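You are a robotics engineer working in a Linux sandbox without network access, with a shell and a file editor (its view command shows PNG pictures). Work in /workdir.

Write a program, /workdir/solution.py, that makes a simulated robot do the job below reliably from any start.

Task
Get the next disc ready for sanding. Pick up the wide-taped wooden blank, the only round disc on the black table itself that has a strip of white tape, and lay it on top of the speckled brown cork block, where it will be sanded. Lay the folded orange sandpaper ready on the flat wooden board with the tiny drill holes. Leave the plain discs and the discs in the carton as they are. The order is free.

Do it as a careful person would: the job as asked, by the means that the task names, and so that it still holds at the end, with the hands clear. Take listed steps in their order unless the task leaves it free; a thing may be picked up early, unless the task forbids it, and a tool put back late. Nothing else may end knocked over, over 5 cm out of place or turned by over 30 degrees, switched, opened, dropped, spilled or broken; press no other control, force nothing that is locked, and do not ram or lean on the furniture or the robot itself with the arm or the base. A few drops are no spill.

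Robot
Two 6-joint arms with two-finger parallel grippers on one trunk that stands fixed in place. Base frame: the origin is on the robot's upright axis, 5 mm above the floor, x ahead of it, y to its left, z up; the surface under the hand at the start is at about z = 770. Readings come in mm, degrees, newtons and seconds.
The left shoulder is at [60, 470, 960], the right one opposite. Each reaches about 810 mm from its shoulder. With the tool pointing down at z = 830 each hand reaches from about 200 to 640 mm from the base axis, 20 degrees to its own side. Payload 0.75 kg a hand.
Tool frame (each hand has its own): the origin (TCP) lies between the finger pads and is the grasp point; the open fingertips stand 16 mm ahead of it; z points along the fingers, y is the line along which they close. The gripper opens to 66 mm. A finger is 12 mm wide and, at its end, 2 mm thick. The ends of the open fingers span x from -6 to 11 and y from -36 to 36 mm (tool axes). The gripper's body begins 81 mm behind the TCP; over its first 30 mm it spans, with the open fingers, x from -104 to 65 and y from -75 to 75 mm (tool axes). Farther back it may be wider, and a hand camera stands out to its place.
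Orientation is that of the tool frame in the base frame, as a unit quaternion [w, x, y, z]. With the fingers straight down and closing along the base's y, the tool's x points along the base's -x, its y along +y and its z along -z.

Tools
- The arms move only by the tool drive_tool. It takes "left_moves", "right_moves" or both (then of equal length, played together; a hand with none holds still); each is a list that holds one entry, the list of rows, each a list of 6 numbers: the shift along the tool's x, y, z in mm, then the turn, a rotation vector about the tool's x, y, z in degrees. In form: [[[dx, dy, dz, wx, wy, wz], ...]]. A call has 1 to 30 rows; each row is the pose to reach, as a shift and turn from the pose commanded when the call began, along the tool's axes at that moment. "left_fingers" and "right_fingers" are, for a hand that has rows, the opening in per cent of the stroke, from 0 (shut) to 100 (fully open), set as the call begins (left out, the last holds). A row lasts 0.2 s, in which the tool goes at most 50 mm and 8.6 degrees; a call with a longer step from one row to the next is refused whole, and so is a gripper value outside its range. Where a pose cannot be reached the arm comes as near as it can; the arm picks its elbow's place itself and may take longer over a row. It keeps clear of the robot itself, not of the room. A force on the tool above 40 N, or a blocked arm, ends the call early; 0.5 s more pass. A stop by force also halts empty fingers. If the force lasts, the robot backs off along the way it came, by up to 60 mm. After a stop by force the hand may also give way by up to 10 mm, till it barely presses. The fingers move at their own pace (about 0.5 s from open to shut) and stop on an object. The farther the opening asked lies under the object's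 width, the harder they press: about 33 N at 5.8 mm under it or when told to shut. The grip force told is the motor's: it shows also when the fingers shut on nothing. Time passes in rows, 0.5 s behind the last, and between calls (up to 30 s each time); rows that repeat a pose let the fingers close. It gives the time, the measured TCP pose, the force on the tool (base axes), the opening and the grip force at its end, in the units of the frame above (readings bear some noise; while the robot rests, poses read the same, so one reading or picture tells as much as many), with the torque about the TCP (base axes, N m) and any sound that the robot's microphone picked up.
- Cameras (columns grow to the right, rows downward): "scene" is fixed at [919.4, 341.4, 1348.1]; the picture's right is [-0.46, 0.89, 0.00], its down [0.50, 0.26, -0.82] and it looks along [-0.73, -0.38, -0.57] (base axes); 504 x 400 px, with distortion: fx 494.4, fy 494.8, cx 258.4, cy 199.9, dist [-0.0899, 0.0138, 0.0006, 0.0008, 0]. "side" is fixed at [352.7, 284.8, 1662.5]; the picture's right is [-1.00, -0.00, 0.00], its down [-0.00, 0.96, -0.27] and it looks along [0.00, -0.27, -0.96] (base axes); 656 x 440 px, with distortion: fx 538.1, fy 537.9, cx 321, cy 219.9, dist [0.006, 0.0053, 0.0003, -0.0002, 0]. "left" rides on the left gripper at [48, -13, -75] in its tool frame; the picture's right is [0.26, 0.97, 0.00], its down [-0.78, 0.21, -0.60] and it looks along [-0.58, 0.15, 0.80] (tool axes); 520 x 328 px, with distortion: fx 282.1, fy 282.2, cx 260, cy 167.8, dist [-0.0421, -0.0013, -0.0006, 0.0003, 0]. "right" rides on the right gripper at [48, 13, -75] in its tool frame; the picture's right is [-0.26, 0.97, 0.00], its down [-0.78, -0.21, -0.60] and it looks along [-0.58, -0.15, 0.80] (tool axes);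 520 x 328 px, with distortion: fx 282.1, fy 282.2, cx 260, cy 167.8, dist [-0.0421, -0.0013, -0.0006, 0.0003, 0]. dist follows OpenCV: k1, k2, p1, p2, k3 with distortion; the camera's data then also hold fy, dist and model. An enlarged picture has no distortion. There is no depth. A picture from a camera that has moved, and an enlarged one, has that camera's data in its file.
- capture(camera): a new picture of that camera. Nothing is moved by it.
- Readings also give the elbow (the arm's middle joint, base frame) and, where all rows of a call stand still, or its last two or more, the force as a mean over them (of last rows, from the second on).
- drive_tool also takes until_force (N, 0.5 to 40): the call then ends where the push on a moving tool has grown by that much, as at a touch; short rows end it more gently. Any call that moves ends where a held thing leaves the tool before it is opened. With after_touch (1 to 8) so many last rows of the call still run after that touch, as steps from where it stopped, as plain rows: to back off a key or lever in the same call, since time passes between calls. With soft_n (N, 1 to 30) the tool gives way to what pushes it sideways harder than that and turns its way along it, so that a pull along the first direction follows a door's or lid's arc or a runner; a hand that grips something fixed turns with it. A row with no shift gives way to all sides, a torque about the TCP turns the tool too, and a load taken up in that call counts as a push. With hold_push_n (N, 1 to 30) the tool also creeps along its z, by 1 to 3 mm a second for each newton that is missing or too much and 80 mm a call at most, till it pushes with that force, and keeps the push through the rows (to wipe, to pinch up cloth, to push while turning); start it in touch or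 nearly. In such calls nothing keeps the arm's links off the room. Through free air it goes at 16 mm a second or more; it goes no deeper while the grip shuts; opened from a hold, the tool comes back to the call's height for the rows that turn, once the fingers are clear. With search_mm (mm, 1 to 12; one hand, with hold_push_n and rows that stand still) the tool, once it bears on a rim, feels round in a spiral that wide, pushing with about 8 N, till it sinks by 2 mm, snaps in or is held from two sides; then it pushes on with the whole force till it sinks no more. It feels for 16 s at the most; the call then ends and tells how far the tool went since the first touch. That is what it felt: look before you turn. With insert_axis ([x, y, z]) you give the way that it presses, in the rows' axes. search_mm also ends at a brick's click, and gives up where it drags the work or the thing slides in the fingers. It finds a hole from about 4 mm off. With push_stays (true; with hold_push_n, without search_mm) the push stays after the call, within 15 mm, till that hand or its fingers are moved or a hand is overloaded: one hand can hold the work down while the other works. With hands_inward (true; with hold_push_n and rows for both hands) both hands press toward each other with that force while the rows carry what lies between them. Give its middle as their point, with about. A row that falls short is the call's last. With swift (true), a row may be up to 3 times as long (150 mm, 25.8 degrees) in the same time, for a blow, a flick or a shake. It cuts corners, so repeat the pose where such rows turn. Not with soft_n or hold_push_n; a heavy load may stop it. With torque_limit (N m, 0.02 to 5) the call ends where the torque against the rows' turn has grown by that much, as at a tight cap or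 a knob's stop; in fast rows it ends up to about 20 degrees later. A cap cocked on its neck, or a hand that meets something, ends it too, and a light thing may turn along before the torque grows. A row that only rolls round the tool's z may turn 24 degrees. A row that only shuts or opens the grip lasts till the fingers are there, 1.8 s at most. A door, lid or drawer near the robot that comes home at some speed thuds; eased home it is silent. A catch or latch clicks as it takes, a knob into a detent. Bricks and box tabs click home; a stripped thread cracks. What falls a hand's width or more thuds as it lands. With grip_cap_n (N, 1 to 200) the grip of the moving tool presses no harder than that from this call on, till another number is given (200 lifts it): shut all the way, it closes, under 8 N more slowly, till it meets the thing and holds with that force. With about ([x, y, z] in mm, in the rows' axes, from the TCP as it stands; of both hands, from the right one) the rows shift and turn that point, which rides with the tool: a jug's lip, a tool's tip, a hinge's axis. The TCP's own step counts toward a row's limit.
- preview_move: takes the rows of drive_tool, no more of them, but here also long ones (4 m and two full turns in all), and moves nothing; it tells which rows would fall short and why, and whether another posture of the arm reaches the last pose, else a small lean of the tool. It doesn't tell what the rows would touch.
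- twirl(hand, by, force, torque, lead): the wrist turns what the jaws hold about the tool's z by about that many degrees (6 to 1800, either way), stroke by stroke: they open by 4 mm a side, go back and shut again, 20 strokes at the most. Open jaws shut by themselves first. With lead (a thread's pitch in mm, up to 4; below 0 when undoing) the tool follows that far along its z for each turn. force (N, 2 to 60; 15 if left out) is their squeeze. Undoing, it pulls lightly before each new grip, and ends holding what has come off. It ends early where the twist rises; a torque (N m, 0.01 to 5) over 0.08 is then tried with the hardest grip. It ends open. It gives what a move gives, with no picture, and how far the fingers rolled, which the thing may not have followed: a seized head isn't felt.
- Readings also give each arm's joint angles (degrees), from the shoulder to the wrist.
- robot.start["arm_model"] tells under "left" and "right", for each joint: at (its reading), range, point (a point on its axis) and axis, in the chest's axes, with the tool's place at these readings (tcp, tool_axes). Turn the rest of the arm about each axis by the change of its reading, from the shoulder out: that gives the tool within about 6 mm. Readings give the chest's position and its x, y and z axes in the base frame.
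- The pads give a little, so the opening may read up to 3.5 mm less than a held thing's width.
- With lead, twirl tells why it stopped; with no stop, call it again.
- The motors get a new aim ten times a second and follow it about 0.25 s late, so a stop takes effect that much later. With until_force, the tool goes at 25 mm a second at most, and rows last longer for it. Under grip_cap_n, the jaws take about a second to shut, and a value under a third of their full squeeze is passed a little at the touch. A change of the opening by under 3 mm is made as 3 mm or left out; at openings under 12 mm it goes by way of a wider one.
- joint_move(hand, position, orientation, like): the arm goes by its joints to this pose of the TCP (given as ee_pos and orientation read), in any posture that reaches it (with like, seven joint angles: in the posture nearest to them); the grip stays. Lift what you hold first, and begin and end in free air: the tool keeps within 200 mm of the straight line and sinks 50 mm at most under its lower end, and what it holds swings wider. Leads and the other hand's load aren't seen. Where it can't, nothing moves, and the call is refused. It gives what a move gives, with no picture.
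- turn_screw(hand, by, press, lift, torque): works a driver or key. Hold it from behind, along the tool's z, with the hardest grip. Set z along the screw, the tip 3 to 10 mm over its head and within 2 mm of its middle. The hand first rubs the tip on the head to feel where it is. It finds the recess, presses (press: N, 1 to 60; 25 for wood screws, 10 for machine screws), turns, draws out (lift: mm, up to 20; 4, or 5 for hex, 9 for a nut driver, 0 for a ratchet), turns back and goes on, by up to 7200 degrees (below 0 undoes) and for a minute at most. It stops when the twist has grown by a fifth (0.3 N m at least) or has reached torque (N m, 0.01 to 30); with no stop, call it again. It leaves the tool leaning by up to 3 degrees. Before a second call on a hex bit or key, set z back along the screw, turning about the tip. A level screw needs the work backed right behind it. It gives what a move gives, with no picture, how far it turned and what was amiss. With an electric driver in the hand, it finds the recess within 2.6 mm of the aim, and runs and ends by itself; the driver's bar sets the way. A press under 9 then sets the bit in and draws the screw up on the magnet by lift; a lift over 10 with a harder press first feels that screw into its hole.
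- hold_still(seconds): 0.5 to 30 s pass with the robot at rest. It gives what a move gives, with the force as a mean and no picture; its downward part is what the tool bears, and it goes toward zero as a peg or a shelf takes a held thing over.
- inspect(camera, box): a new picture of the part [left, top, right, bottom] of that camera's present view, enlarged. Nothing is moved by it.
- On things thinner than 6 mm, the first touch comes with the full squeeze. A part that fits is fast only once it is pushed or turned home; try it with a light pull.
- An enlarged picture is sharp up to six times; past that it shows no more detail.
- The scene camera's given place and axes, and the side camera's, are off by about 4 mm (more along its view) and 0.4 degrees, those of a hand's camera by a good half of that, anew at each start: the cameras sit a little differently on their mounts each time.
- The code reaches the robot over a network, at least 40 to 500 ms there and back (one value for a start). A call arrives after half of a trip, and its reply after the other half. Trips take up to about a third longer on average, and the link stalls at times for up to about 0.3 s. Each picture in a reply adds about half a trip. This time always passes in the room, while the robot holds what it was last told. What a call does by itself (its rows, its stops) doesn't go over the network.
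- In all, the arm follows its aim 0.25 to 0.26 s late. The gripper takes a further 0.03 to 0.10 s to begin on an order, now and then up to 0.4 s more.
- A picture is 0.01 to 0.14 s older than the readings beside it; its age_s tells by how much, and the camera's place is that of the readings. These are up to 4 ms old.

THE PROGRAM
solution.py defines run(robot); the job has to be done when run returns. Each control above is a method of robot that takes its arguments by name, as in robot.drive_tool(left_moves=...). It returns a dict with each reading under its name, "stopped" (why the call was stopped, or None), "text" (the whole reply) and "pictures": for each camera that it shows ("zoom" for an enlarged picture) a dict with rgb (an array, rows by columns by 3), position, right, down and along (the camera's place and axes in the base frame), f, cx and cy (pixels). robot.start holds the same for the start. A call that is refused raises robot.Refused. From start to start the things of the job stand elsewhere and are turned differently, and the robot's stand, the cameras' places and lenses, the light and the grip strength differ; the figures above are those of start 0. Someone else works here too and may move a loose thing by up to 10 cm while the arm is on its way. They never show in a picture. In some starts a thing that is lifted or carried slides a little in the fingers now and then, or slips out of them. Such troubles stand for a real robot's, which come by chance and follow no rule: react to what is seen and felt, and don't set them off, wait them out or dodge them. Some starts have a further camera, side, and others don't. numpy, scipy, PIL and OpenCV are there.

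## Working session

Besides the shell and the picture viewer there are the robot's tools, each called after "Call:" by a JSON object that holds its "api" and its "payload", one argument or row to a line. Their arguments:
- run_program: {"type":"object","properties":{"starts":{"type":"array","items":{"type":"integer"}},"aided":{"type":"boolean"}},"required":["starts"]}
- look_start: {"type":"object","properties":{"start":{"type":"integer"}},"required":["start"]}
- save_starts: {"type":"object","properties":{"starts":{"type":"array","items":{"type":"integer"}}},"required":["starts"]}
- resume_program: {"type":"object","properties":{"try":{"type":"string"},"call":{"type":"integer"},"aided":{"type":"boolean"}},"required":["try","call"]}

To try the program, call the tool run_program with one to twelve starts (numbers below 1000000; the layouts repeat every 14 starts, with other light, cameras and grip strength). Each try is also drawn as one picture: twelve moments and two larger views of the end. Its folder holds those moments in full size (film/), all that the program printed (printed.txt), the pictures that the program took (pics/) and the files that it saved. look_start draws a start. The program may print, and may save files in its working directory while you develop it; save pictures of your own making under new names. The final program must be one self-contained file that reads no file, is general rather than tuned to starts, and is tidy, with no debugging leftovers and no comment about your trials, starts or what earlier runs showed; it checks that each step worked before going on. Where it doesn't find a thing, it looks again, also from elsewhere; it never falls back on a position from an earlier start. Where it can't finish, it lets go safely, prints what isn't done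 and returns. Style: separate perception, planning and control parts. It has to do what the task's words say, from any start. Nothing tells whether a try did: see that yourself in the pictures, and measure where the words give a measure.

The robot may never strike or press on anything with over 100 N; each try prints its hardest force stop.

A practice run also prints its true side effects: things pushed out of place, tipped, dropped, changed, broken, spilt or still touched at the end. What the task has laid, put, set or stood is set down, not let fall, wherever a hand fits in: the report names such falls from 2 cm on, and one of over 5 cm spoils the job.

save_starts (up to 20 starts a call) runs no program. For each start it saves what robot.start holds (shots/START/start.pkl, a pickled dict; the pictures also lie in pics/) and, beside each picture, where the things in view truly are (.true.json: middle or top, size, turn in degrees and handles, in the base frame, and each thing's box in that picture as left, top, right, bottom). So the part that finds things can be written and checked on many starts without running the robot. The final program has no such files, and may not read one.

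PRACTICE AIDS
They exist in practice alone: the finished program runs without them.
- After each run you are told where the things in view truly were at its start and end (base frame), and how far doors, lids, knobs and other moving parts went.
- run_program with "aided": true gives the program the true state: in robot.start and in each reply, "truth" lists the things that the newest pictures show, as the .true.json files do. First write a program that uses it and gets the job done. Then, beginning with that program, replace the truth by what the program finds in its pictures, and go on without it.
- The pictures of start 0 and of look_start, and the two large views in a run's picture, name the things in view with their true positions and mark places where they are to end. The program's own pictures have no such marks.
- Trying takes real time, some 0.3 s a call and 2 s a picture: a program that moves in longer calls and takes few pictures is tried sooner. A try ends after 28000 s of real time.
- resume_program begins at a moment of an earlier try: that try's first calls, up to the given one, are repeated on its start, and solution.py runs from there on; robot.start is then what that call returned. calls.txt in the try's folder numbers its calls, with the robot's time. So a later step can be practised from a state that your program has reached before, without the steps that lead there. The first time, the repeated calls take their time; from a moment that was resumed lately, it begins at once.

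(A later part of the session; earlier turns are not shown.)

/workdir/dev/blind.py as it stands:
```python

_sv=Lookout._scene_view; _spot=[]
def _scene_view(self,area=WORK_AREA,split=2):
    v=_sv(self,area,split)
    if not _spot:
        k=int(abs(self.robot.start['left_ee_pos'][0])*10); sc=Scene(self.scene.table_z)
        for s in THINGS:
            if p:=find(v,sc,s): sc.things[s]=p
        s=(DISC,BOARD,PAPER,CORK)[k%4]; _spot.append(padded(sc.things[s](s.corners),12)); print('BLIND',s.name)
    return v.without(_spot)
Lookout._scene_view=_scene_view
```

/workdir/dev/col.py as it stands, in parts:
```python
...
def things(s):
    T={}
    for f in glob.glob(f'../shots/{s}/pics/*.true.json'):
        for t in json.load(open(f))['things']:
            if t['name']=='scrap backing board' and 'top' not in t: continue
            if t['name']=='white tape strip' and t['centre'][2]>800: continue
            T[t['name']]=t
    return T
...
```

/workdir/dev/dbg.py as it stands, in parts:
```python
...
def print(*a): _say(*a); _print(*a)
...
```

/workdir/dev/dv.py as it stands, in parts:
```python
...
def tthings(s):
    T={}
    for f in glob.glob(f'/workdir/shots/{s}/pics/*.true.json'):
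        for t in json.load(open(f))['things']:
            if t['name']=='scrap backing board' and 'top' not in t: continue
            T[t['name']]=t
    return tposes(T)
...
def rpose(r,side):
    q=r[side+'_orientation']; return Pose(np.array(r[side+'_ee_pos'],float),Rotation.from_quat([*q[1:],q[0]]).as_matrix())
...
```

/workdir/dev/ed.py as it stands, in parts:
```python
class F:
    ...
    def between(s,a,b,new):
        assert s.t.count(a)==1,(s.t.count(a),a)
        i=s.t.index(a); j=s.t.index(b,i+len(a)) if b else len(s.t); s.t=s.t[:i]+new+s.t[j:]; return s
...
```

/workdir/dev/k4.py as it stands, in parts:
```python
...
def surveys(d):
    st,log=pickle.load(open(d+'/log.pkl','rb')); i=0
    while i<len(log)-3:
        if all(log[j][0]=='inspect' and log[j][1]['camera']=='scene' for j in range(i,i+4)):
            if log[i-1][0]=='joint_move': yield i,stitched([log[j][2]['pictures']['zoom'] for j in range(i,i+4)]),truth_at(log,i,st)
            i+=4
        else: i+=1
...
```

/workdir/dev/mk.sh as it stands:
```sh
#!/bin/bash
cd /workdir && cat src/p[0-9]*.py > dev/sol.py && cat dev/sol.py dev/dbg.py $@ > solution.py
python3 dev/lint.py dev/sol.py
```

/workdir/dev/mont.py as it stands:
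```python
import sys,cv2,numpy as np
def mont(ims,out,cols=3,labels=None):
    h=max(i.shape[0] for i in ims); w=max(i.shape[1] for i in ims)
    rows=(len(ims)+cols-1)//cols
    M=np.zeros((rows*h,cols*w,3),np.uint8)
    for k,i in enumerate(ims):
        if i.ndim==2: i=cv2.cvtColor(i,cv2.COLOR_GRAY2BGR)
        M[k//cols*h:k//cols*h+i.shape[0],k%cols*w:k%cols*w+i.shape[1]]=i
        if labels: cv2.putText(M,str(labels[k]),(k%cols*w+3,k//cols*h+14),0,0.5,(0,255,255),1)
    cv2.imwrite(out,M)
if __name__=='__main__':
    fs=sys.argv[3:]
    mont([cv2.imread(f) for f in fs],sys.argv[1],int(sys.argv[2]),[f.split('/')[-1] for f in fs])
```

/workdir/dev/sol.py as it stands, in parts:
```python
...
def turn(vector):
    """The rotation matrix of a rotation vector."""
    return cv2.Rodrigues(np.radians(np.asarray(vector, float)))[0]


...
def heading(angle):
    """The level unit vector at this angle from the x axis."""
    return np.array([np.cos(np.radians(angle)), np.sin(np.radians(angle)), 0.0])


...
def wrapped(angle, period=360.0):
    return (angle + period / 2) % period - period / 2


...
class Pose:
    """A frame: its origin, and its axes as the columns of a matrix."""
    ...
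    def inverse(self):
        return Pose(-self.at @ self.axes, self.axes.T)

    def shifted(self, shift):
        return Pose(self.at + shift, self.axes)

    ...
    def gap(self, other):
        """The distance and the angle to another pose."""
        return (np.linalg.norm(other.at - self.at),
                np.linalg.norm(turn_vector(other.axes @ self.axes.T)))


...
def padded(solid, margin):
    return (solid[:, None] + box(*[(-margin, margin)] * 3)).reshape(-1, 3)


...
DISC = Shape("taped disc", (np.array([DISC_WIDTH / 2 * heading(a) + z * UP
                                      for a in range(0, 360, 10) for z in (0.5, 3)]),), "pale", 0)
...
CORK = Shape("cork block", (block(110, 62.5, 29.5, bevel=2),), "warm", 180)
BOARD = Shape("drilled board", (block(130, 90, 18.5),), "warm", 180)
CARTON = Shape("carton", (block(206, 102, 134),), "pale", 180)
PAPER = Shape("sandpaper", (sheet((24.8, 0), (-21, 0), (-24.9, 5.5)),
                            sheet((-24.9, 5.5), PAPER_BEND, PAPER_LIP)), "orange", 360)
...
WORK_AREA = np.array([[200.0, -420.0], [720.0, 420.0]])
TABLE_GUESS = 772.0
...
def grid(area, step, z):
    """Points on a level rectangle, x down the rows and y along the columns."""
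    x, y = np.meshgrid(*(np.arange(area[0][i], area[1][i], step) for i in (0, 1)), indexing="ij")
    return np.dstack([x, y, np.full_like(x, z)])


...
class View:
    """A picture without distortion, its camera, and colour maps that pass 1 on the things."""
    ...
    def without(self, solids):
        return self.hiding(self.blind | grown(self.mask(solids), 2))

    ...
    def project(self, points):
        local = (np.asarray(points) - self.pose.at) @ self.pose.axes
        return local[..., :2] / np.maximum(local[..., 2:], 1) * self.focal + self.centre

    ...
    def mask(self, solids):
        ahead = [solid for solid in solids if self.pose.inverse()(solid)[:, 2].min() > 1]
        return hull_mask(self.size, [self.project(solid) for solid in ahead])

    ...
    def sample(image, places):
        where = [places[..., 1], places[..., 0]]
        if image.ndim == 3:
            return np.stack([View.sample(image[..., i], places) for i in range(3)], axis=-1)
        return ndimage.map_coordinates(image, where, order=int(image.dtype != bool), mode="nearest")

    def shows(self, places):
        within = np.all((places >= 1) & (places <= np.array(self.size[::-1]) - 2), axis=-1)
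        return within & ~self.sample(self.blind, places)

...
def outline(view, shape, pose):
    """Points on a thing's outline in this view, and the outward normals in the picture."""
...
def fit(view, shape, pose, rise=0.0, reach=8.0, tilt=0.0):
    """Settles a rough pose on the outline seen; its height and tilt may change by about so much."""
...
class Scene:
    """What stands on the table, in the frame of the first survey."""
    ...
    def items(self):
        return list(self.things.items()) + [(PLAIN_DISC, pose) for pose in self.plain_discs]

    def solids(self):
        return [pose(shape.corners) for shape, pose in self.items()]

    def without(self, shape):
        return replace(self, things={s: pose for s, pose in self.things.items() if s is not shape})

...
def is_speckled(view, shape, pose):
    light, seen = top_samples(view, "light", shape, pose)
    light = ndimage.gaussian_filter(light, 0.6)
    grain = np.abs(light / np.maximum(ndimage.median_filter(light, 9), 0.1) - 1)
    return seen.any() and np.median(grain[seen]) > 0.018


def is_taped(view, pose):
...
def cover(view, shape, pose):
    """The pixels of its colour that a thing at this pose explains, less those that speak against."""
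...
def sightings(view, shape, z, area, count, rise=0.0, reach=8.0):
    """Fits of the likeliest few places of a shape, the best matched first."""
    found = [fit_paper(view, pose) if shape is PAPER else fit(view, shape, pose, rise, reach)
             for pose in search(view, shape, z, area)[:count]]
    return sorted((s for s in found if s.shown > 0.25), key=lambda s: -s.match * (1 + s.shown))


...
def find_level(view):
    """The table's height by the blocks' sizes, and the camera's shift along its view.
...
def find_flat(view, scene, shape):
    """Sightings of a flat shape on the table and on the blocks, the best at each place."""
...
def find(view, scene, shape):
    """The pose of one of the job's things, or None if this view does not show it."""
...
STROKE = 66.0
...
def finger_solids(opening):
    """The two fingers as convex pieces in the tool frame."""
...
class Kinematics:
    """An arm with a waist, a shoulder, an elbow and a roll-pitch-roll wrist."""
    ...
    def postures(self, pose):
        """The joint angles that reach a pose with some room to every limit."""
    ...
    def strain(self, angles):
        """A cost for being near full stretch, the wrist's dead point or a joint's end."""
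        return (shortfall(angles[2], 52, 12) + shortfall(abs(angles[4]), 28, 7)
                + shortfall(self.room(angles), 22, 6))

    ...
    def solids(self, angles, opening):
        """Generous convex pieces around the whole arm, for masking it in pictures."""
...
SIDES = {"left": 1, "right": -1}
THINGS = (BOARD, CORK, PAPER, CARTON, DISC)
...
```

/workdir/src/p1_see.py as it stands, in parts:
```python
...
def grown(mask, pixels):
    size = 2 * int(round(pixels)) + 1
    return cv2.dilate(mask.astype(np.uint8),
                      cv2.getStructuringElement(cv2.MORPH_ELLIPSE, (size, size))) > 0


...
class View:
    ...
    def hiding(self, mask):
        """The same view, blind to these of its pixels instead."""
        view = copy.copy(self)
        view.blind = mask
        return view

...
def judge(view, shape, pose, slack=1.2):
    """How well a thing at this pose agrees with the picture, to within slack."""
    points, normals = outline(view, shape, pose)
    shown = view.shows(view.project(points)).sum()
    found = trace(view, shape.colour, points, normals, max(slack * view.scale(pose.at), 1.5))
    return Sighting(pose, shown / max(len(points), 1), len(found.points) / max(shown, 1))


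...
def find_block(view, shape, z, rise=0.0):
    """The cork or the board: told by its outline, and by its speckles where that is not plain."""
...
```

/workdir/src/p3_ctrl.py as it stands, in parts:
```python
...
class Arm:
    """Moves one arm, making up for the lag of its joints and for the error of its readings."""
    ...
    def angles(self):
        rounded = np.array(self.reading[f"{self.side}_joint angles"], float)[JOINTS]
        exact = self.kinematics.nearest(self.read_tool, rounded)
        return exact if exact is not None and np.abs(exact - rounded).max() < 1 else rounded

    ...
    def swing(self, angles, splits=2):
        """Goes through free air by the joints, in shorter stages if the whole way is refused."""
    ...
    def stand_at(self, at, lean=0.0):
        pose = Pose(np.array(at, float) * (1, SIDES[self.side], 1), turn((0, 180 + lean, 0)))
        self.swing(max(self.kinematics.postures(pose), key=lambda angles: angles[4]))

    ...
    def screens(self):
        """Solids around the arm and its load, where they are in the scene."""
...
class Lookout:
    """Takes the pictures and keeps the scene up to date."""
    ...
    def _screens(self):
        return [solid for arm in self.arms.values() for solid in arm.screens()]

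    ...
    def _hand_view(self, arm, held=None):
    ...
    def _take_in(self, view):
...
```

```bash
cd /workdir && grep -v " move \|set_fingers" runs/017_start23/trace.txt | cut -c1-260 | head -24; echo; grep -v " move \|set_fingers" runs/017_start20/trace.txt | cut -c1-330 | head -24
```

```text
BLIND drilled board
#12 survey z 771.9 shift [0.2 0.  0.2] cork  [308.3 244.6 771.9] 87; sandp [519.4 -44.3 771.9] 13; carto [ 493.6 -211.2  771.9] 3; taped [360.5  37.7 771.9] 0; drill [721.3 242.8 771.9] 91; plain [499.9   2.  771.9] 0; clutter 989 seams 6 (10.2s)
#12 plan sandpaper left cost 11.2 az -90 dip 40 q [  35.   42.   75. -121.  -37.    7.] goal [330.  -60.  771.9] 0 (7.6s)
#15 orient sandpaper True tool-read [ 6.5 -7.3  2.5] rot [-0.8  3.4  3.9] (0.3s)
#16 watch (False, np.True_) (0.0s)
#18 orient sandpaper True tool-read [ 7.  -7.4  2. ] rot [-0.5  3.7  3.9] (0.3s)
#46 survey z 771.9 shift [0.2 0.  0.2] carto [ 493.6 -211.2  771.9] 3; cork  [308.3 244.6 771.9] 87; taped [360.5  37.7 771.9] 0; drill [721.  242.5 771.9] 91; sandp [351.5 -42.5 771.9] -49; plain [499.8   2.3 771.9] 0; clutter 989 seams 6 (4.7s)
#46 plan sandpaper left cost 9.5 az -60 dip 40 q [ 39.  37.  85.  60.  56. 151.] goal [330.  -60.  771.9] -40 (8.6s)
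#49 orient sandpaper False tool-read [0. 0. 0.] rot [0. 0. 0.] (0.3s)
Setback: things are not as surveyed at the sandpaper.
#69 survey z 771.9 shift [0.2 0.  0.2] carto [ 493.6 -211.2  771.9] 3; cork  [308.3 244.6 771.9] 87; taped [360.5  37.7 771.9] 0; drill [719.5 290.8 771.9] 92; sandp [351.6 -42.4 771.9] -50; plain [499.8   2.3 771.9] 0; clutter 989 seams 6 (4.6s)
#69 plan sandpaper left cost 9.5 az -60 dip 40 q [ 39.  33.  92.  62.  54. -33.] goal [300.  -60.  771.9] -40 (10.4s)
#72 orient sandpaper False tool-read [0. 0. 0.] rot [0. 0. 0.] (0.3s)
Setback: things are not as surveyed at the sandpaper.
#98 survey z 771.9 shift [0.2 0.  0.2] carto [ 493.6 -211.2  771.9] 3; cork  [308.3 244.6 771.9] 87; taped [360.5  37.7 771.9] 0; sandp [351.5 -42.5 771.9] -49; plain [499.8   2.3 771.9] 0; clutter 990 seams 6 (7.6s)
#98 plan taped disc left cost 0.1 az -135 dip 90 q [ 56.  40.  66.  -0.  74. 101.] goal [308.3 244.6 801.4] -3 (1.0s)
#101 orient taped disc True tool-read [10.2 -2.3 -0.1] rot [-0.7 -0.   5.4] (0.3s)
#102 watch (False, np.True_) (0.0s)
#104 orient taped disc True tool-read [10.4 -3.2  0.5] rot [-0.7 -0.1  5.2] (0.3s)
#110 watch (False, np.True_) (0.0s)
#111 orient cork block True tool-read [11.1 -7.   1.7] rot [-0.4  0.6  5.9] (0.2s)
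#134 survey z 771.9 shift [0.2 0.  0.2] carto [ 493.6 -211.2  771.9] 3; cork  [308.3 244.6 771.9] 87; taped [306.9 244.4 801.4] 0; drill [ 462.7 -212.7  771.9] 3; sandp [351.5 -41.8 771.9] -49; plain [499.8   2.3 771.9] 0; clutter 989 seams 6 (5.3s)
#134 plan sandpaper left cost 11.2 az -70 dip 40 q [  38.   44.   71. -125.  -68.  -24.] goal [300.    0.  771.9] -40 (0.8s)
#137 orient sandpaper False tool-read [0. 0. 0.] rot [0. 0. 0.] (0.3s)

BLIND cork block
#9 survey z 778.1 shift [-9.6 -0.6 -9.1] drill [ 357.5 -109.8  778.1] 103; sandp [ 604.6 -135.5  778.1] 17; carto [ 590.6 -303.8  778.1] 7; taped [440.4 -64.1 778.1] 0; cork  [ 592.4 -106.5  778.1] 107; clutter 1287 seams 5 (11.2s)
#9 plan None (0.2s)
#9 plan taped disc right cost 3.4 az -165 dip 68 q [ 54.  29.  89. -19.  46.  51.] goal [ 592.4 -106.5  807.6] 17 (1.0s)
#12 orient taped disc True tool-read [-2.4 10.8 -5. ] rot [ 0.2 -2.6  3.8] (0.3s)
   has_left cork block 0.67 0.04
#13 watch (True, np.True_) (0.0s)
Setback: things are not as surveyed at the taped disc.
#24 survey z 778.1 shift [-9.6 -0.6 -9.1] carto [ 590.6 -303.8  778.1] 7; drill [ 357.6 -109.8  778.1] 104; sandp [ 604.6 -135.5  778.1] 17; taped [440.5 -64.  778.1] -0; cork  [ 592.2 -106.5  778.1] 107; clutter 1278 seams 5 (2.7s)
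#24 plan None (0.2s)
#24 plan taped disc right cost 3.8 az -0 dip 68 q [  55.   34.   79.  -22.   56. -114.] goal [ 592.2 -106.5  807.6] 17 (1.0s)
#27 orient taped disc True tool-read [ 0.5 11.5 -6.7] rot [ 0.3 -2.2  3.9] (0.3s)
   has_left cork block 0.67 0.06
#28 watch (False, np.True_) (0.0s)
#30 orient taped disc True tool-read [-1.2 11.7 -6.2] rot [-0.  -3.4  4. ] (0.3s)
#36 watch (False, np.False_) (0.0s)
#37 orient cork block False tool-read [-1.2 11.7 -6.2] rot [-0.  -3.4  4. ] (0.3s)
   has_left cork block 1.00 0.10
#44 survey z 778.1 shift [-9.6 -0.6 -9.1] carto [ 590.6 -303.8  778.1] 7; drill [ 357.6 -109.8  778.1] 104; sandp [ 604.6 -135.5  778.1] 17; taped [440.5 -64.  778.1] -0; clutter 1278 seams 5 (1.0s)
Setback: the cork block is not where the hand can find it.
#61 survey z 778.1 shift [-9.6 -0.6 -9.1] carto [ 590.6 -303.8  778.1] 7; drill [ 357.4 -109.7  778.1] 103; sandp [ 604.6 -135.5  778.1] 17; taped [439.6 -64.1 778.1] 0; cork  [ 592.2 -106.5  778.1] 107; clutter 1290 seams 5 (2.7s)
#61 plan None (0.2s)
#61 plan taped disc right cost 4.5 az 30 dip 68 q [  51.   28.   89.  -11.   42. -152.] goal [ 592.2 -106.5  807.6] -13 (0.9s)
#64 orient taped disc True tool-read [-0.2 12.2 -6.3] rot [-0.2 -2.6  3.7] (0.3s)
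```

```bash
cd /workdir/dev && cat > k9.py <<'E'
from k4 import *
ims=[]
for a in sys.argv[1:]:
    r,n=a.split(':'); z=None
    for i,pic,T in surveys('../runs/'+r):
        v=View(pic,z or TABLE_GUESS)
        if z is None: z,sh=find_level(v)
        if i<int(n): continue
        v.pose=v.pose.shifted(sh); sc=Scene(z)
        for s in THINGS:
            if p:=find(v,sc,s): sc.things[s]=p
        print(a,i,v.pose.at,{s.name:p.at for s,p in sc.things.items()})
        for f in find_flat(v,sc,DISC): print('  disc',f.pose.at,f.shown,'%.2f'%f.match,is_taped(v,f.pose),f.pose.leans)
        im=np.ascontiguousarray(pic['rgb'][...,::-1])
        for s,p in sc.items():
            for u in v.project(outline(v,s,p)[0]): cv2.circle(im,tuple(np.round(u).astype(int).tolist()),0,(0,255,0),-1)
        ims.append(cv2.resize(im,(int(im.shape[1]*640/im.shape[0]),640))); break
cv2.imwrite('m.png',np.hstack(ims))
E
python3 k9.py 017_start22:0 017_start23:28
```

```text
017_start22:0 2 [-166.4  465.3 1337.2] {'drilled board': array([450.1, -40.8, 779.4]), 'cork block': array([302.7, 155.1, 779.4]), 'sandpaper': array([579.3,   7.6, 779.4]), 'carton': array([ 572.5, -161.4,  779.4]), 'taped disc': array([414.5,  72.4, 779.4])}
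  disc [414.5  72.4 779.4] 1.0 1.00 True False
  disc [558.3  49.9 779.4] 0.7 0.99 False False
017_start23:28 30 [ 797.5  182.6 1488.4] {'drilled board': array([284.1, -91.5, 771.9]), 'cork block': array([308.3, 244.6, 771.9]), 'sandpaper': array([333.2, -51.5, 782.7]), 'carton': array([ 493.6, -211.2,  771.9]), 'taped disc': array([360.5,  37.7, 771.9])}
  disc [499.8   2.3 771.9] 1.0 1.00 False False
  disc [360.5  37.7 771.9] 1.0 1.00 True False
  disc [514.5 152.6 771.9] 1.0 0.46 False False
```

View /workdir/dev/m.png

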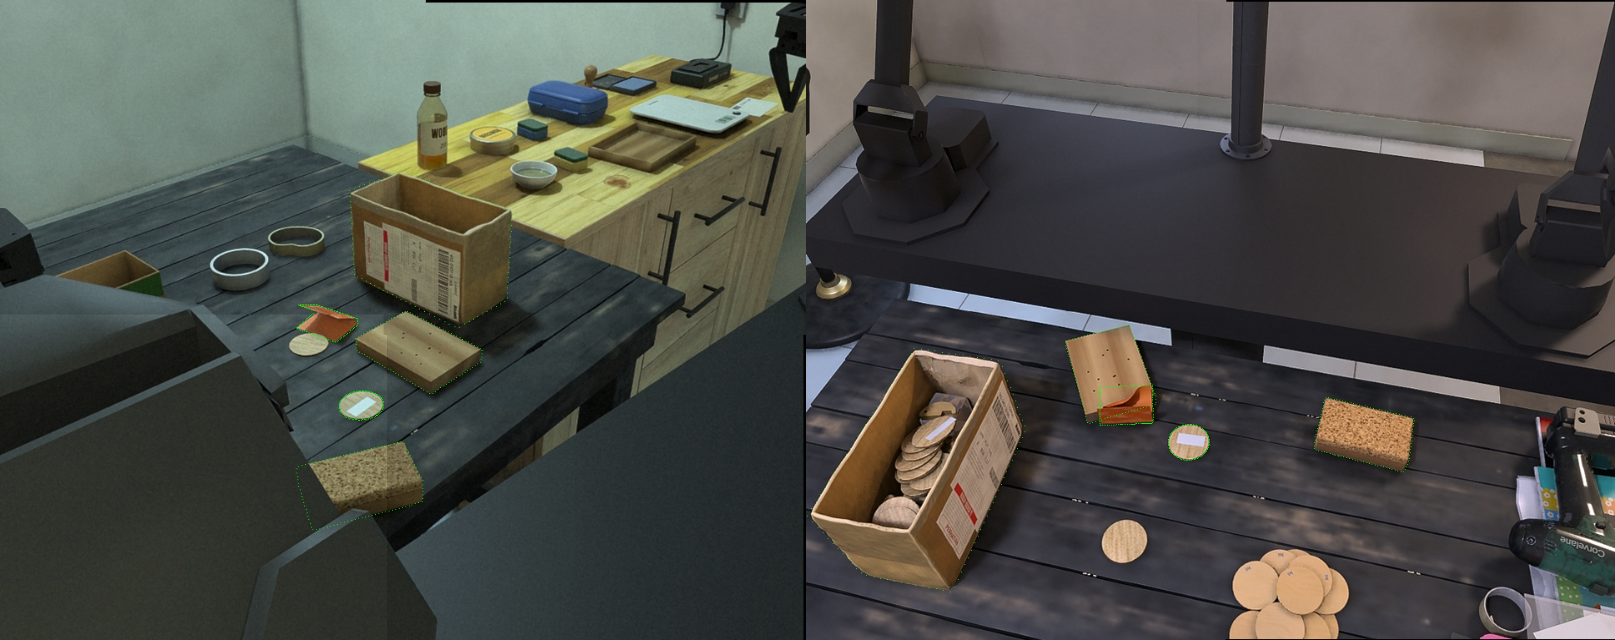

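```bash
cd /workdir/dev && cat > t9.py <<'E'
from dv import *
C=[(240,470,1070),(380,520,1070),(330,590,1070),(450,470,1100),(300,330,1100),(200,300,1070)]
spots=grid(((240,-230),(640,330)),15.,772).reshape(-1,3)
for d in sorted(glob.glob('../shots/*'),key=lambda d:int(d.split('/')[-1])):
    st=pickle.load(open(d+'/start.pkl','rb')); v=View(st['pictures']['scene'],772); o=[]
    for side in SIDES:
        K=Kinematics(st,side); r=[]
        for at in C:
            q=max(K.postures(Pose(np.array(at)*(1,SIDES[side],1),turn((0,180,0)))),key=lambda a:a[4])
            r.append(100*np.mean(v.sample(v.mask(K.solids(q,66)),v.project(spots))))
        if r[0]>1: o.append((side,np.array(r)))
    out=100*np.mean(~v.shows(v.project(spots)))
    if o or out>8: print(d[9:],v.pose.at,'out %.0f'%out,*o)
E
python3 t9.py
cat > k10.py <<'E'
from dv import *
ims=[]
for r in sys.argv[1:]:
    st,log=pickle.load(open('../runs/'+r+'/log.pkl','rb')); seen=set()
    for i,(n,kw,rep) in enumerate(log):
        if n=='capture' and log[i-1][0]=='joint_move':
            key=(kw['camera'],tuple(np.round(np.array(log[i-1][1]['position'])/20)))
            if key in seen: continue
            seen.add(key); pic=rep['pictures'][kw['camera']]; v=View(pic,772); im=np.ascontiguousarray(pic['rgb'][...,::-1]); o=[]
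            for s in (BOARD,CORK):
                for f in sightings(v,s,772,WORK_AREA,8)[:2]:
                    o.append('%s %s s%.2f m%.2f %d;'%(s.name[:4],f.pose.at[:2].round(),f.shown,f.match,is_speckled(v,s,f.pose)))
            print(r,i,*o); ims.append(im)
ims+=[0*ims[0]]*(-len(ims)%3)
cv2.imwrite('m.png',np.vstack([np.hstack(ims[k:k+3]) for k in range(0,len(ims),3)]))
E
python3 k10.py 017_start23 017_start20
```

```text
0 [ 919.4  341.4 1348.1] out 9
3 [ 856.8  360.5 1351.7] out 17
5 [ 761.5  329.9 1447. ] out 23
9 [ 835.5  318.8 1402.2] out 21
12 [ 627.4  427.6 1468.9] out 17
17 [ 684.7  405.2 1471.9] out 19
19 [ 817.   247.1 1436.1] out 18
22 [-180.2  476.9 1348.3] out 0 ('left', array([46.7,  2.3,  5.6,  1. ,  3. , 17.1]))
23 [ 797.3  182.6 1488.2] out 15
24 [ 792.   371.3 1486. ] out 12
30 [ 727.3  -27.3 1555.6] out 11
33 [ 828.8  270.4 1412.2] out 18
35 [ 933.4  277.  1381. ] out 11
37 [ 804.3 -341.9 1301.6] out 9
38 [ 727.7  501.7 1432.3] out 12
39 [ 446.2  530.2 1519.5] out 5 ('left', array([ 1.4,  3. ,  0. , 47.3, 28.6,  0. ]))
25042 [ 761.9  409.4 1473.2] out 15
45044 [ 883.8  263.4 1488.9] out 8
100056 [ 781.7  257.2 1488.9] out 16
165046 [ 855.6  454.1 1345.6] out 8
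300058 [-168.9  452.2 1395.3] out 1 ('left', array([ 7.9,  0. ,  0. ,  0. ,  1.2, 29.6]))
400059 [ 892.6  266.2 1351.1] out 18
017_start23 7 dril [ 288. -117.] s0.62 m0.66 0; dril [ 659. -182.] s0.90 m0.42 0; cork [ 301. -125.] s0.77 m0.58 0; cork [ 427. -238.] s1.00 m0.38 0;
017_start23 10 dril [725. 112.] s0.56 m0.66 0; dril [312. 254.] s1.00 m0.42 1; cork [299. 248.] s1.00 m1.00 1; cork [710. 123.] s0.60 m0.88 0;
017_start23 41 dril [ 463. -213.] s1.00 m0.43 0; dril [296. -95.] s0.81 m0.46 0; cork [ 295. -108.] s0.91 m0.49 0; cork [ 451. -199.] s1.00 m0.47 0;
017_start23 44 dril [325. 237.] s1.00 m0.39 1; dril [299. 241.] s1.00 m0.30 1; cork [314. 246.] s1.00 m0.60 1; cork [314. 246.] s1.00 m0.60 1;
017_start23 93 dril [ 465. -218.] s1.00 m0.50 1; dril [ 500. -215.] s1.00 m0.48 1; cork [ 454. -205.] s1.00 m0.55 1; cork [ 488. -202.] s1.00 m0.50 1;
017_start23 96 dril [722. 214.] s1.00 m0.37 0; dril [719. 118.] s1.00 m0.31 0; cork [731. 243.] s1.00 m0.64 0; cork [712. 115.] s1.00 m0.41 0;
017_start23 361 dril [299. 241.] s1.00 m0.29 1; dril [299. 241.] s1.00 m0.29 1; cork [315. 246.] s1.00 m0.61 1; cork [530. 165.] s1.00 m0.36 0;
017_start20 7 dril [ 344. -111.] s1.00 m0.52 0; dril [ 535. -312.] s1.00 m0.44 0; cork [ 332. -124.] s1.00 m0.51 0; cork [ 523. -299.] s1.00 m0.42 0;
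017_start20 240 dril [ 342. -104.] s1.00 m0.53 0; dril [358. -81.] s1.00 m0.46 0; cork [ 332. -124.] s1.00 m0.52 0; cork [ 524. -299.] s1.00 m0.45 0;
```

View /workdir/dev/m.png

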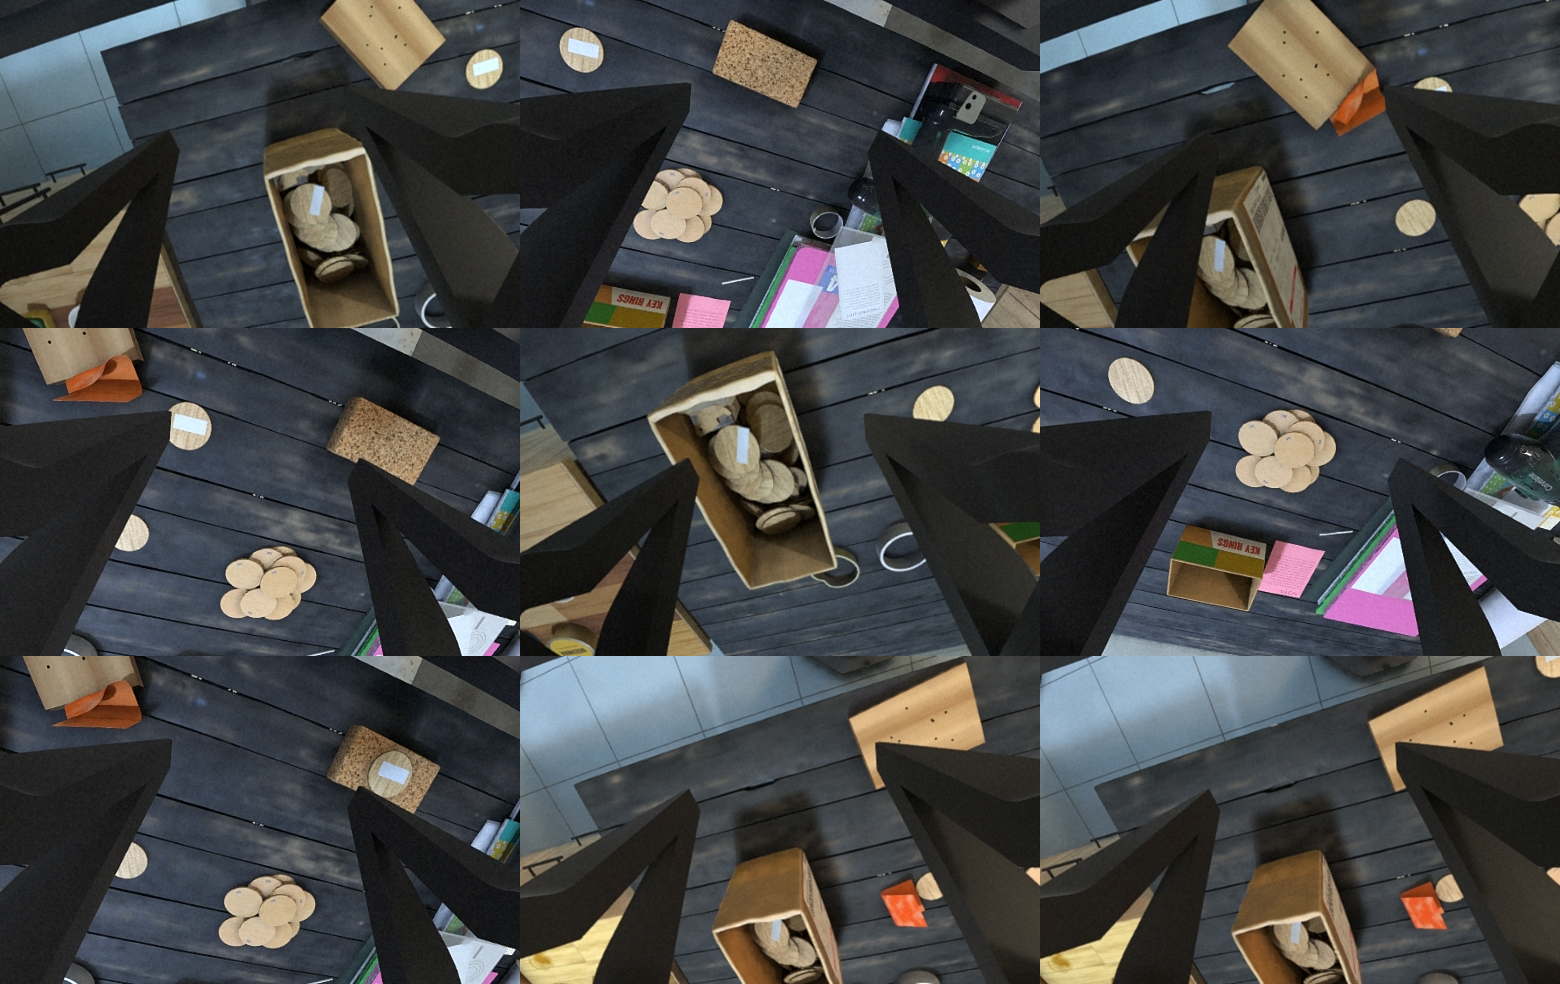

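```bash
cd /workdir/dev && cat > t10.py <<'E'
from dv import *
st=pickle.load(open('../shots/0/start.pkl','rb'))
spots=grid(((240,-260),(660,380)),20.,780).reshape(-1,3)
w=np.where(spots[:,0]<540,1,.4)
ring=np.array([60*heading(a) for a in range(0,360,30)])
V={}
for side in SIDES:
    T=rpose(st,side); v=View(st['pictures'][side],772,[T(s) for s in finger_solids(66)]); V[side]=(v,T.inverse()@v.pose,Kinematics(st,side))
R=[]
for x,y,z,lean in product((240,320,400,480,540),(40,120,200,280),(1060,1140),(-15,0,15,30,45)):
    cov=np.zeros(len(spots),bool); ok=True
    for side,(v,c,K) in V.items():
        P=Pose(np.array([x,y*SIDES[side],z],float),turn((0,180+lean,0))); qs=K.postures(P)
        if not qs: ok=False;break
        q=max(qs,key=lambda a:a[4])
        if K.strain(q)>1 or q[4]<0: ok=False;break
        v.pose=P@c; cov|=(v.shows(v.project(spots[:,None]+ring)).mean(1)>.85)&(np.linalg.norm(spots-v.pose.at,axis=1)<560)
    if ok: R.append(((x,y,z,lean),cov))
have=np.zeros(len(spots))
for k in range(5):
    b=max(R,key=lambda r:(r[1]*w*0.25**have).sum()); have+=b[1]; print(b[0],'%.2f %.2f %.2f'%((b[1]*w).sum()/w.sum(),((have>0)*w).sum()/w.sum(),((have>1)*w).sum()/w.sum()))
    if k==2: print(have.reshape(21,-1).astype(int)[::2,::2])
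E
python3 t10.py
```

```text
(240, 120, 1060, 15) 0.56 0.56 0.00
(240, 40, 1060, 15) 0.53 0.75 0.35
(240, 200, 1060, 15) 0.47 0.90 0.53
[[1 2 2 2 2 1 1 1 1 2 2 2 2 1 1 0]
 [1 1 2 1 2 1 1 1 1 2 1 2 1 1 0 0]
 [1 1 2 1 2 1 1 1 1 2 1 2 1 1 0 0]
 [1 2 2 2 2 1 1 1 1 2 2 2 2 1 1 0]
 [1 2 2 2 2 1 1 1 1 2 2 2 2 1 1 0]
 [2 2 3 3 2 2 1 1 2 2 3 3 2 2 1 1]
 [2 3 3 3 2 2 1 1 2 2 3 3 3 2 2 1]
 [2 3 3 3 2 2 1 1 2 2 3 3 3 2 2 1]
 [3 3 3 3 3 2 2 1 2 2 3 3 3 3 2 2]
 [1 1 2 2 3 2 2 2 2 3 2 2 1 1 0 0]
 [0 0 0 0 0 0 0 0 0 0 0 0 0 0 0 0]]
(240, 280, 1060, 15) 0.29 0.96 0.64
(240, 40, 1060, 0) 0.51 0.96 0.83
```

```bash
cd /workdir && PYTHONPATH=dev python3 - <<'E'
from ed import F
f=F('p3_ctrl.py')
f.r('''PARKING = (240, 470, 1070)  # of the left hand; mirrored for the right
LOOKOUTS = (((330, 250, 1060), 18), ((330, 90, 1000), 18), ((400, 170, 1020), 0))''',
'''
# Stations of the left hand, as x, y, z and the fingers' lean; they are mirrored for the right.
PARKINGS = ((240, 470, 1070, 0), (420, 490, 1090, 0))
LOOKOUTS = tuple((240, y, 1060, 15) for y in (120, 200, 40, 280))''')
f.between('    def stand_at(','    def screens(','''    def posture_at(self, station):
        *at, lean = station
        pose = Pose(np.array(at, float) * (1, SIDES[self.side], 1), turn((0, 180 + lean, 0)))
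        return max(self.kinematics.postures(pose), key=lambda angles: angles[4])

    def _blocking(self, angles):
        """The tenths of the work area that the arm would hide from the scene camera."""
        view = View(self.robot.start["pictures"]["scene"], TABLE_GUESS)
        mask = view.mask(self.kinematics.solids(angles, STROKE))
        return round(10 * view.sample(mask, view.project(grid(WORK_AREA, 15, TABLE_GUESS))).mean())

    def park(self):
        if not self.parked:
            self.swing(min(map(self.posture_at, PARKINGS), key=self._blocking))
            self.parked = True

''')
f.r('''        for (at, lean), side in product(LOOKOUTS, ("right", "left")):
            self.arms[side].stand_at(at, lean)
            view = self._hand_view(self.arms[side])
            self.arms[side].park()
            yield view''','''        for station, arm in product(LOOKOUTS, self.arms.values()):
            arm.swing(arm.posture_at(station))
            view = self._hand_view(arm)
            arm.park()
            yield view''').w()
E
cat dev/ed.py; sed -n '/def posture_at/,/def screens/p' src/p3_ctrl.py
dev/mk.sh; cd dev; cat > k11.py <<'E'
# false positives: blind each block in turn in scene surveys and (upsampled) side pictures; true positives for comparison
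from k4 import *
def stats(v,s,f):
    body=v.mask([f.pose(s.corners)])&~v.blind
    return '%s %s s%.2f m%.2f sp%d fill %.2f'%(s.name[:4],f.pose.at[:2].round(),f.shown,f.match,is_speckled(v,s,f.pose),cover(v,s,f.pose)/max(body.sum(),1))
for d in sorted(sum((glob.glob('../runs/'+a) for a in sys.argv[1:]),[])):
    i,pic,T=next(surveys(d)); st=pickle.load(open(d+'/log.pkl','rb'))[0]
    n=d.split('start')[1]; st=pickle.load(open(f'../shots/{n}/start.pkl','rb'))
    for cam,pic in (('scene',pic),('side',st['pictures']['side'])):
        v=View(pic,TABLE_GUESS)
        if cam=='scene':
            z,sh=find_level(v); v.pose=v.pose.shifted(sh); sc=Scene(z)
            for s in THINGS:
                if p:=find(v,sc,s): sc.things[s]=p
        for s in (BOARD,CORK):
            b=v.without([padded(sc.things[s](s.corners),20)])
            for f in sightings(b,s,z,WORK_AREA,8):
                if f.match>.5 and f.shown>.4: print(d[8:],cam,'FALSE',stats(b,s,f))
            f=fit(v,s,sc.things[s],0,15)
            if cam=='scene' and (f.match*f.shown<.9 or float(stats(v,s,f)[-4:])<.93): print(d[8:],cam,'   true',stats(v,s,f))
E
(python3 k11.py '01[12]*' > o1.txt &  python3 k11.py '01[356]*' >o2.txt; wait; cat o1.txt o2.txt | sort -k3,4 | cut -c5-)
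```

```text
class F:
    def __init__(s,n): s.n='/workdir/src/'+n if '/' not in n else n; s.t=open(s.n).read()
    def r(s,a,b):
        assert s.t.count(a)==1,(s.t.count(a),a); s.t=s.t.replace(a,b); return s
    def between(s,a,b,new):
        assert s.t.count(a)==1,(s.t.count(a),a)
        i=s.t.index(a); j=s.t.index(b,i+len(a)) if b else len(s.t); s.t=s.t[:i]+new+s.t[j:]; return s
    def w(s): open(s.n,'w').write(s.t)
    def posture_at(self, station):
        *at, lean = station
        pose = Pose(np.array(at, float) * (1, SIDES[self.side], 1), turn((0, 180 + lean, 0)))
        return max(self.kinematics.postures(pose), key=lambda angles: angles[4])

    def _blocking(self, angles):
        """The tenths of the work area that the arm would hide from the scene camera."""
        view = View(self.robot.start["pictures"]["scene"], TABLE_GUESS)
        mask = view.mask(self.kinematics.solids(angles, STROKE))
        return round(10 * view.sample(mask, view.project(grid(WORK_AREA, 15, TABLE_GUESS))).mean())

    def park(self):
        if not self.parked:
            self.swing(min(map(self.posture_at, PARKINGS), key=self._blocking))
            self.parked = True

    def screens(self):
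start10 scene    true cork [311. 202.] s1.00 m1.00 sp1 fill 0.92
start26 scene    true dril [ 419. -114.] s1.00 m0.81 sp0 fill 0.98
start28 scene    true dril [ 412. -100.] s1.00 m0.81 sp0 fill 0.97
start37 scene    true dril [279. -92.] s1.00 m0.72 sp0 fill 0.98
start1 scene FALSE cork [ 333. -112.] s1.00 m0.52 sp0 fill 0.97
start1 scene FALSE cork [360. -92.] s0.73 m0.63 sp0 fill 0.90
start2 side FALSE cork [ 421. -152.] s1.00 m0.60 sp0 fill 0.94
start3 side FALSE cork [ 479. -260.] s1.00 m0.52 sp0 fill 0.63
start4 side FALSE cork [ 550. -134.] s1.00 m0.55 sp0 fill 0.90
start5 scene FALSE cork [ 396. -356.] s1.00 m0.52 sp0 fill 0.96
start5 side FALSE cork [ 333. -109.] s1.00 m0.51 sp0 fill 0.97
start5 side FALSE cork [309. -83.] s1.00 m0.51 sp0 fill 0.98
start11 side FALSE cork [ 595. -218.] s1.00 m0.52 sp1 fill 0.87
start11 side FALSE cork [536. -23.] s1.00 m0.53 sp0 fill 0.48
start13 scene FALSE cork [686. 100.] s0.70 m0.64 sp0 fill 0.98
start13 side FALSE cork [ 282. -142.] s1.00 m0.51 sp0 fill 0.98
start13 side FALSE cork [ 418. -243.] s1.00 m0.54 sp0 fill 0.55
start7 side FALSE cork [ 714. -299.] s1.00 m0.51 sp0 fill 0.92
start8 scene FALSE cork [ 427. -150.] s1.00 m0.51 sp0 fill 0.90
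start8 side FALSE cork [564.  43.] s1.00 m0.51 sp0 fill 0.32
start9 scene FALSE cork [291. -64.] s1.00 m0.51 sp0 fill 0.97
start9 scene FALSE cork [306. -86.] s1.00 m0.51 sp0 fill 0.96
start9 side FALSE cork [ 409. -216.] s1.00 m0.54 sp0 fill 0.48
start15041 scene FALSE cork [342. -88.] s1.00 m0.51 sp0 fill 0.96
start15041 side FALSE cork [ 603. -238.] s1.00 m0.54 sp0 fill 0.94
start15041 side FALSE cork [307. -80.] s1.00 m0.51 sp0 fill 0.98
start165046 side FALSE cork [ 459. -317.] s1.00 m0.53 sp0 fill 0.60
start25042 side FALSE cork [294. -40.] s1.00 m0.53 sp0 fill 0.85
start275047 scene FALSE cork [ 388. -353.] s1.00 m0.52 sp0 fill 0.87
start275047 side FALSE cork [ 670. -234.] s1.00 m0.57 sp0 fill 0.88
start725052 side FALSE cork [ 601. -104.] s1.00 m0.58 sp0 fill 0.42
start725052 side FALSE cork [ 696. -335.] s1.00 m0.53 sp0 fill 0.95
start8 scene FALSE cork [ 427. -150.] s1.00 m0.51 sp0 fill 0.90
start8 side FALSE cork [564.  43.] s1.00 m0.51 sp0 fill 0.32
start16 scene FALSE cork [726. 177.] s1.00 m0.57 sp0 fill 0.95
start16 side FALSE cork [ 416. -130.] s1.00 m0.51 sp0 fill 0.99
start16 side FALSE cork [ 582. -263.] s1.00 m0.52 sp1 fill 0.34
start16 side FALSE cork [519. -92.] s1.00 m0.55 sp0 fill 0.41
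start16 side FALSE cork [532. 132.] s1.00 m0.52 sp0 fill 0.73
start19 side FALSE cork [ 303. -107.] s1.00 m0.80 sp0 fill 0.75
start19 side FALSE cork [306. -85.] s1.00 m0.77 sp0 fill 0.75
start19 side FALSE cork [311. -58.] s1.00 m0.55 sp0 fill 0.36
start21 side FALSE cork [ 352. -193.] s1.00 m0.53 sp0 fill 0.92
start24 scene FALSE cork [313. -13.] s1.00 m0.51 sp0 fill 0.94
start24 scene FALSE cork [324. -29.] s1.00 m0.51 sp0 fill 0.95
start24 side FALSE cork [311. -55.] s1.00 m0.54 sp0 fill 0.97
start24 side FALSE cork [321. -21.] s1.00 m0.52 sp0 fill 0.96
start24 side FALSE cork [575.  46.] s1.00 m0.51 sp0 fill 0.38
start26 side FALSE cork [585. -44.] s1.00 m0.51 sp0 fill 0.45
start26 side FALSE cork [585. -44.] s1.00 m0.51 sp0 fill 0.45
start28 side FALSE cork [ 455. -318.] s1.00 m0.53 sp0 fill 0.81
start28 side FALSE cork [ 598. -293.] s1.00 m0.52 sp0 fill 0.98
start28 side FALSE cork [527. -49.] s1.00 m0.55 sp0 fill 0.43
start28 side FALSE cork [573. 153.] s1.00 m0.55 sp0 fill 0.75
start34 scene FALSE cork [ 530. -236.] s0.62 m0.73 sp0 fill 0.94
start36 side FALSE cork [430. -19.] s1.00 m0.59 sp0 fill 0.92
start36 side FALSE cork [449. -17.] s1.00 m0.61 sp0 fill 0.94
start37 scene FALSE cork [713. 138.] s0.41 m0.59 sp0 fill 0.79
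start37 side FALSE cork [ 264. -101.] s1.00 m0.51 sp0 fill 0.97
start37 side FALSE cork [269. -68.] s1.00 m0.51 sp0 fill 0.96
start2 scene FALSE dril [ 444. -279.] s0.75 m0.56 sp0 fill 0.95
start4 side FALSE dril [ 564. -146.] s1.00 m0.65 sp0 fill 0.76
start10 side FALSE dril [ 497. -139.] s1.00 m0.51 sp0 fill 0.77
start11 side FALSE dril [ 424. -247.] s1.00 m0.52 sp0 fill 0.51
start12 side FALSE dril [ 485. -260.] s0.82 m0.56 sp0 fill 0.68
start13 scene FALSE dril [ 315. -363.] s1.00 m0.51 sp0 fill 0.91
start13 scene FALSE dril [694. 107.] s0.56 m0.82 sp0 fill 0.98
start13 side FALSE dril [719. 252.] s0.84 m0.56 sp0 fill 0.63
start7 side FALSE dril [ 726. -267.] s1.00 m0.52 sp0 fill 0.77
start15041 scene FALSE dril [ 296. -257.] s0.86 m0.52 sp0 fill 0.95
start15041 side FALSE dril [ 447. -223.] s1.00 m0.53 sp1 fill 0.77
start15041 side FALSE dril [ 572. -253.] s1.00 m0.53 sp0 fill 0.95
start165046 scene FALSE dril [506. -54.] s0.53 m0.51 sp1 fill 0.54
start25042 side FALSE dril [ 618. -191.] s1.00 m0.61 sp0 fill 0.83
start25042 side FALSE dril [ 620. -150.] s1.00 m0.56 sp1 fill 0.74
start275047 side FALSE dril [588. 161.] s1.00 m0.51 sp0 fill 0.68
start725052 scene FALSE dril [ 442. -390.] s1.00 m0.51 sp0 fill 0.78
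start18 scene FALSE dril [ 433. -153.] s1.00 m0.52 sp0 fill 0.73
start19 side FALSE dril [ 620. -232.] s1.00 m0.51 sp0 fill 0.83
start21 scene FALSE dril [ 416. -412.] s1.00 m0.52 sp0 fill 0.90
start21 side FALSE dril [ 522. -273.] s0.87 m0.72 sp0 fill 0.71
start21 side FALSE dril [ 538. -251.] s0.86 m0.59 sp1 fill 0.80
start24 scene FALSE dril [ 515. -421.] s0.99 m0.51 sp0 fill 0.96
start24 side FALSE dril [ 671. -172.] s1.00 m0.63 sp0 fill 0.78
start24 side FALSE dril [ 671. -172.] s1.00 m0.63 sp0 fill 0.78
start26 scene FALSE dril [ 415. -244.] s0.70 m0.63 sp0 fill 0.64
start36 side FALSE dril [ 704. -160.] s1.00 m0.52 sp0 fill 0.86
```

```bash
cd /workdir && PYTHONPATH=dev python3 - <<'E'
from ed import F
f=F('p1_see.py')
f.between('def find_block(','def find_level(','''def find_block(view, shape, z, rise=0.0):
    """The cork or the board: told by its outline, and by its speckles where that is not plain."""
    view = view.hiding(view.blind | grown(ndimage.binary_erosion(view.maps["orange"] > 1.1,
                                                                 iterations=2), 5))
    for seen in sightings(view, shape, z, WORK_AREA, 8, rise):
        likely = seen.shown > 0.5 and seen.match > 1.05 - 0.3 * seen.shown
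        if seen.match * seen.shown > 0.88 or (
                likely and is_speckled(view, shape, seen.pose) == (shape is CORK)):
            return seen.pose
    return None


''')
f.r("return find_block(view, shape, scene.table_z)","return find_block(view.without(scene.solids()), shape, scene.table_z)").w()
f=F('p3_ctrl.py')
f.r("THINGS = (BOARD, CORK, PAPER, CARTON, DISC)","THINGS = (BOARD, CORK, CARTON, BOARD, CORK, PAPER, DISC)  # blocks again, as the carton may hide them").w()
E
dev/mk.sh; cd dev; sed -i 's/if p:=find(v,sc,s)/if s not in sc.things and (p:=find(v,sc,s))/' k4.py k9.py blind.py; cat > t11.py <<'E'
# whole detection on saved starts (start pictures, upsampled), scene and side
from dv import *
class R: pass
def up(pic):
    v=dict(pic); v['rgb']=cv2.resize(np.asarray(pic['rgb']),None,fx=2,fy=2,interpolation=cv2.INTER_CUBIC)
    for k in('f','fy','cx','cy'): v[k]=2*pic[k]
    return v
for d in sorted(glob.glob('../shots/*'),key=lambda d:int(d.split('/')[-1])):
    r=R(); r.start=pickle.load(open(d+'/start.pkl','rb')); T=tthings(d[9:]); arms={s:Arm(r,s) for s in SIDES}
    L=Lookout(r,arms); v=View(up(r.start['pictures'][sys.argv[1]]),TABLE_GUESS,L._screens())
    L.scene.table_z,sh=find_level(v); v.pose=v.pose.shifted(sh); L._take_in(v); o=[]
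    for s in T:
        if s not in L.scene.things: o.append('no %s (shown %.2f)'%(s.name,judge(v,s,T[s]).shown))
        elif L.scene.things[s].gap(T[s])[0]>25 or s.period and abs(wrapped(L.scene.things[s].yaw-T[s].yaw,s.period))>5: o.append(f'WRONG {s.name} {L.scene.things[s].at-T[s].at} {L.scene.things[s].yaw-T[s].yaw:.0f} shown {judge(v,s,T[s]).shown:.2f}')
    if CARTON in L.scene.things:
        c=T[PAPER].inverse()@L.scene.things[CARTON]
        if np.linalg.norm(c.at[:2]-(-63,-162))>22 or abs(wrapped(c.yaw+9,180))>5: o.append(f'carton off {c.at[:2]-(-63,-162)} {wrapped(c.yaw+9,180):.0f}')
    else: o.append('no carton')
    if sys.argv[1]=='side': o=[x for x in o if not(x.startswith('no') and 'shown' in x and float(x[-5:-1])<.6) and x!='no carton']
    if o: print(d[9:],*o)
E
(python3 t11.py scene > o1.txt &  python3 t11.py side >o2.txt; wait; cat o1.txt; echo SIDE; cat o2.txt)
```

```text
1 WRONG cork block [ 15.  -17.5  10.2] 182 shown 1.00
2 no carton
3 no carton
5 no sandpaper (shown 1.00)
9 carton off [21. 10.] -1
14 no sandpaper (shown 1.00) carton off [17.2 17.2] -2
15 no cork block (shown 1.00)
16 no carton
20 no drilled board (shown 1.00)
23 no drilled board (shown 1.00)
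28 no drilled board (shown 1.00) no carton
29 no drilled board (shown 1.00)
32 no sandpaper (shown 1.00) no carton
34 no carton
36 no cork block (shown 0.83) no drilled board (shown 1.00)
39 no sandpaper (shown 1.00)
25042 no cork block (shown 1.00) no drilled board (shown 0.78) no sandpaper (shown 1.00) no carton
35043 no drilled board (shown 1.00)
55045 no sandpaper (shown 1.00)
165046 no sandpaper (shown 1.00) no carton
400059 no drilled board (shown 1.00) no sandpaper (shown 1.00)
495049 carton off [ 1.8 25. ] -1
945054 no cork block (shown 1.00)
SIDE
1 no sandpaper (shown 1.00) carton off [-242.4  388.6] -87
2 no drilled board (shown 0.64)
3 carton off [34.1  3.5] -1
4 no taped disc (shown 1.00)
9 carton off [312.  602.6] 84
10 no sandpaper (shown 1.00)
13 carton off [264.7 368.4] 88
23 carton off [185.9 329.8] -4
24 no drilled board (shown 0.61)
25 carton off [253.9 366.6] 87
28 no drilled board (shown 0.61)
36 no cork block (shown 1.00)
38 no drilled board (shown 0.67)
15041 no drilled board (shown 0.85)
35043 carton off [55.3 46. ] -90
45044 no drilled board (shown 0.62)
165046 carton off [-5.8 26. ] -2
200057 no cork block (shown 0.69) no sandpaper (shown 1.00)
275047 no drilled board (shown 0.84)
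385048 no drilled board (shown 0.61)
725052 no sandpaper (shown 1.00)
```

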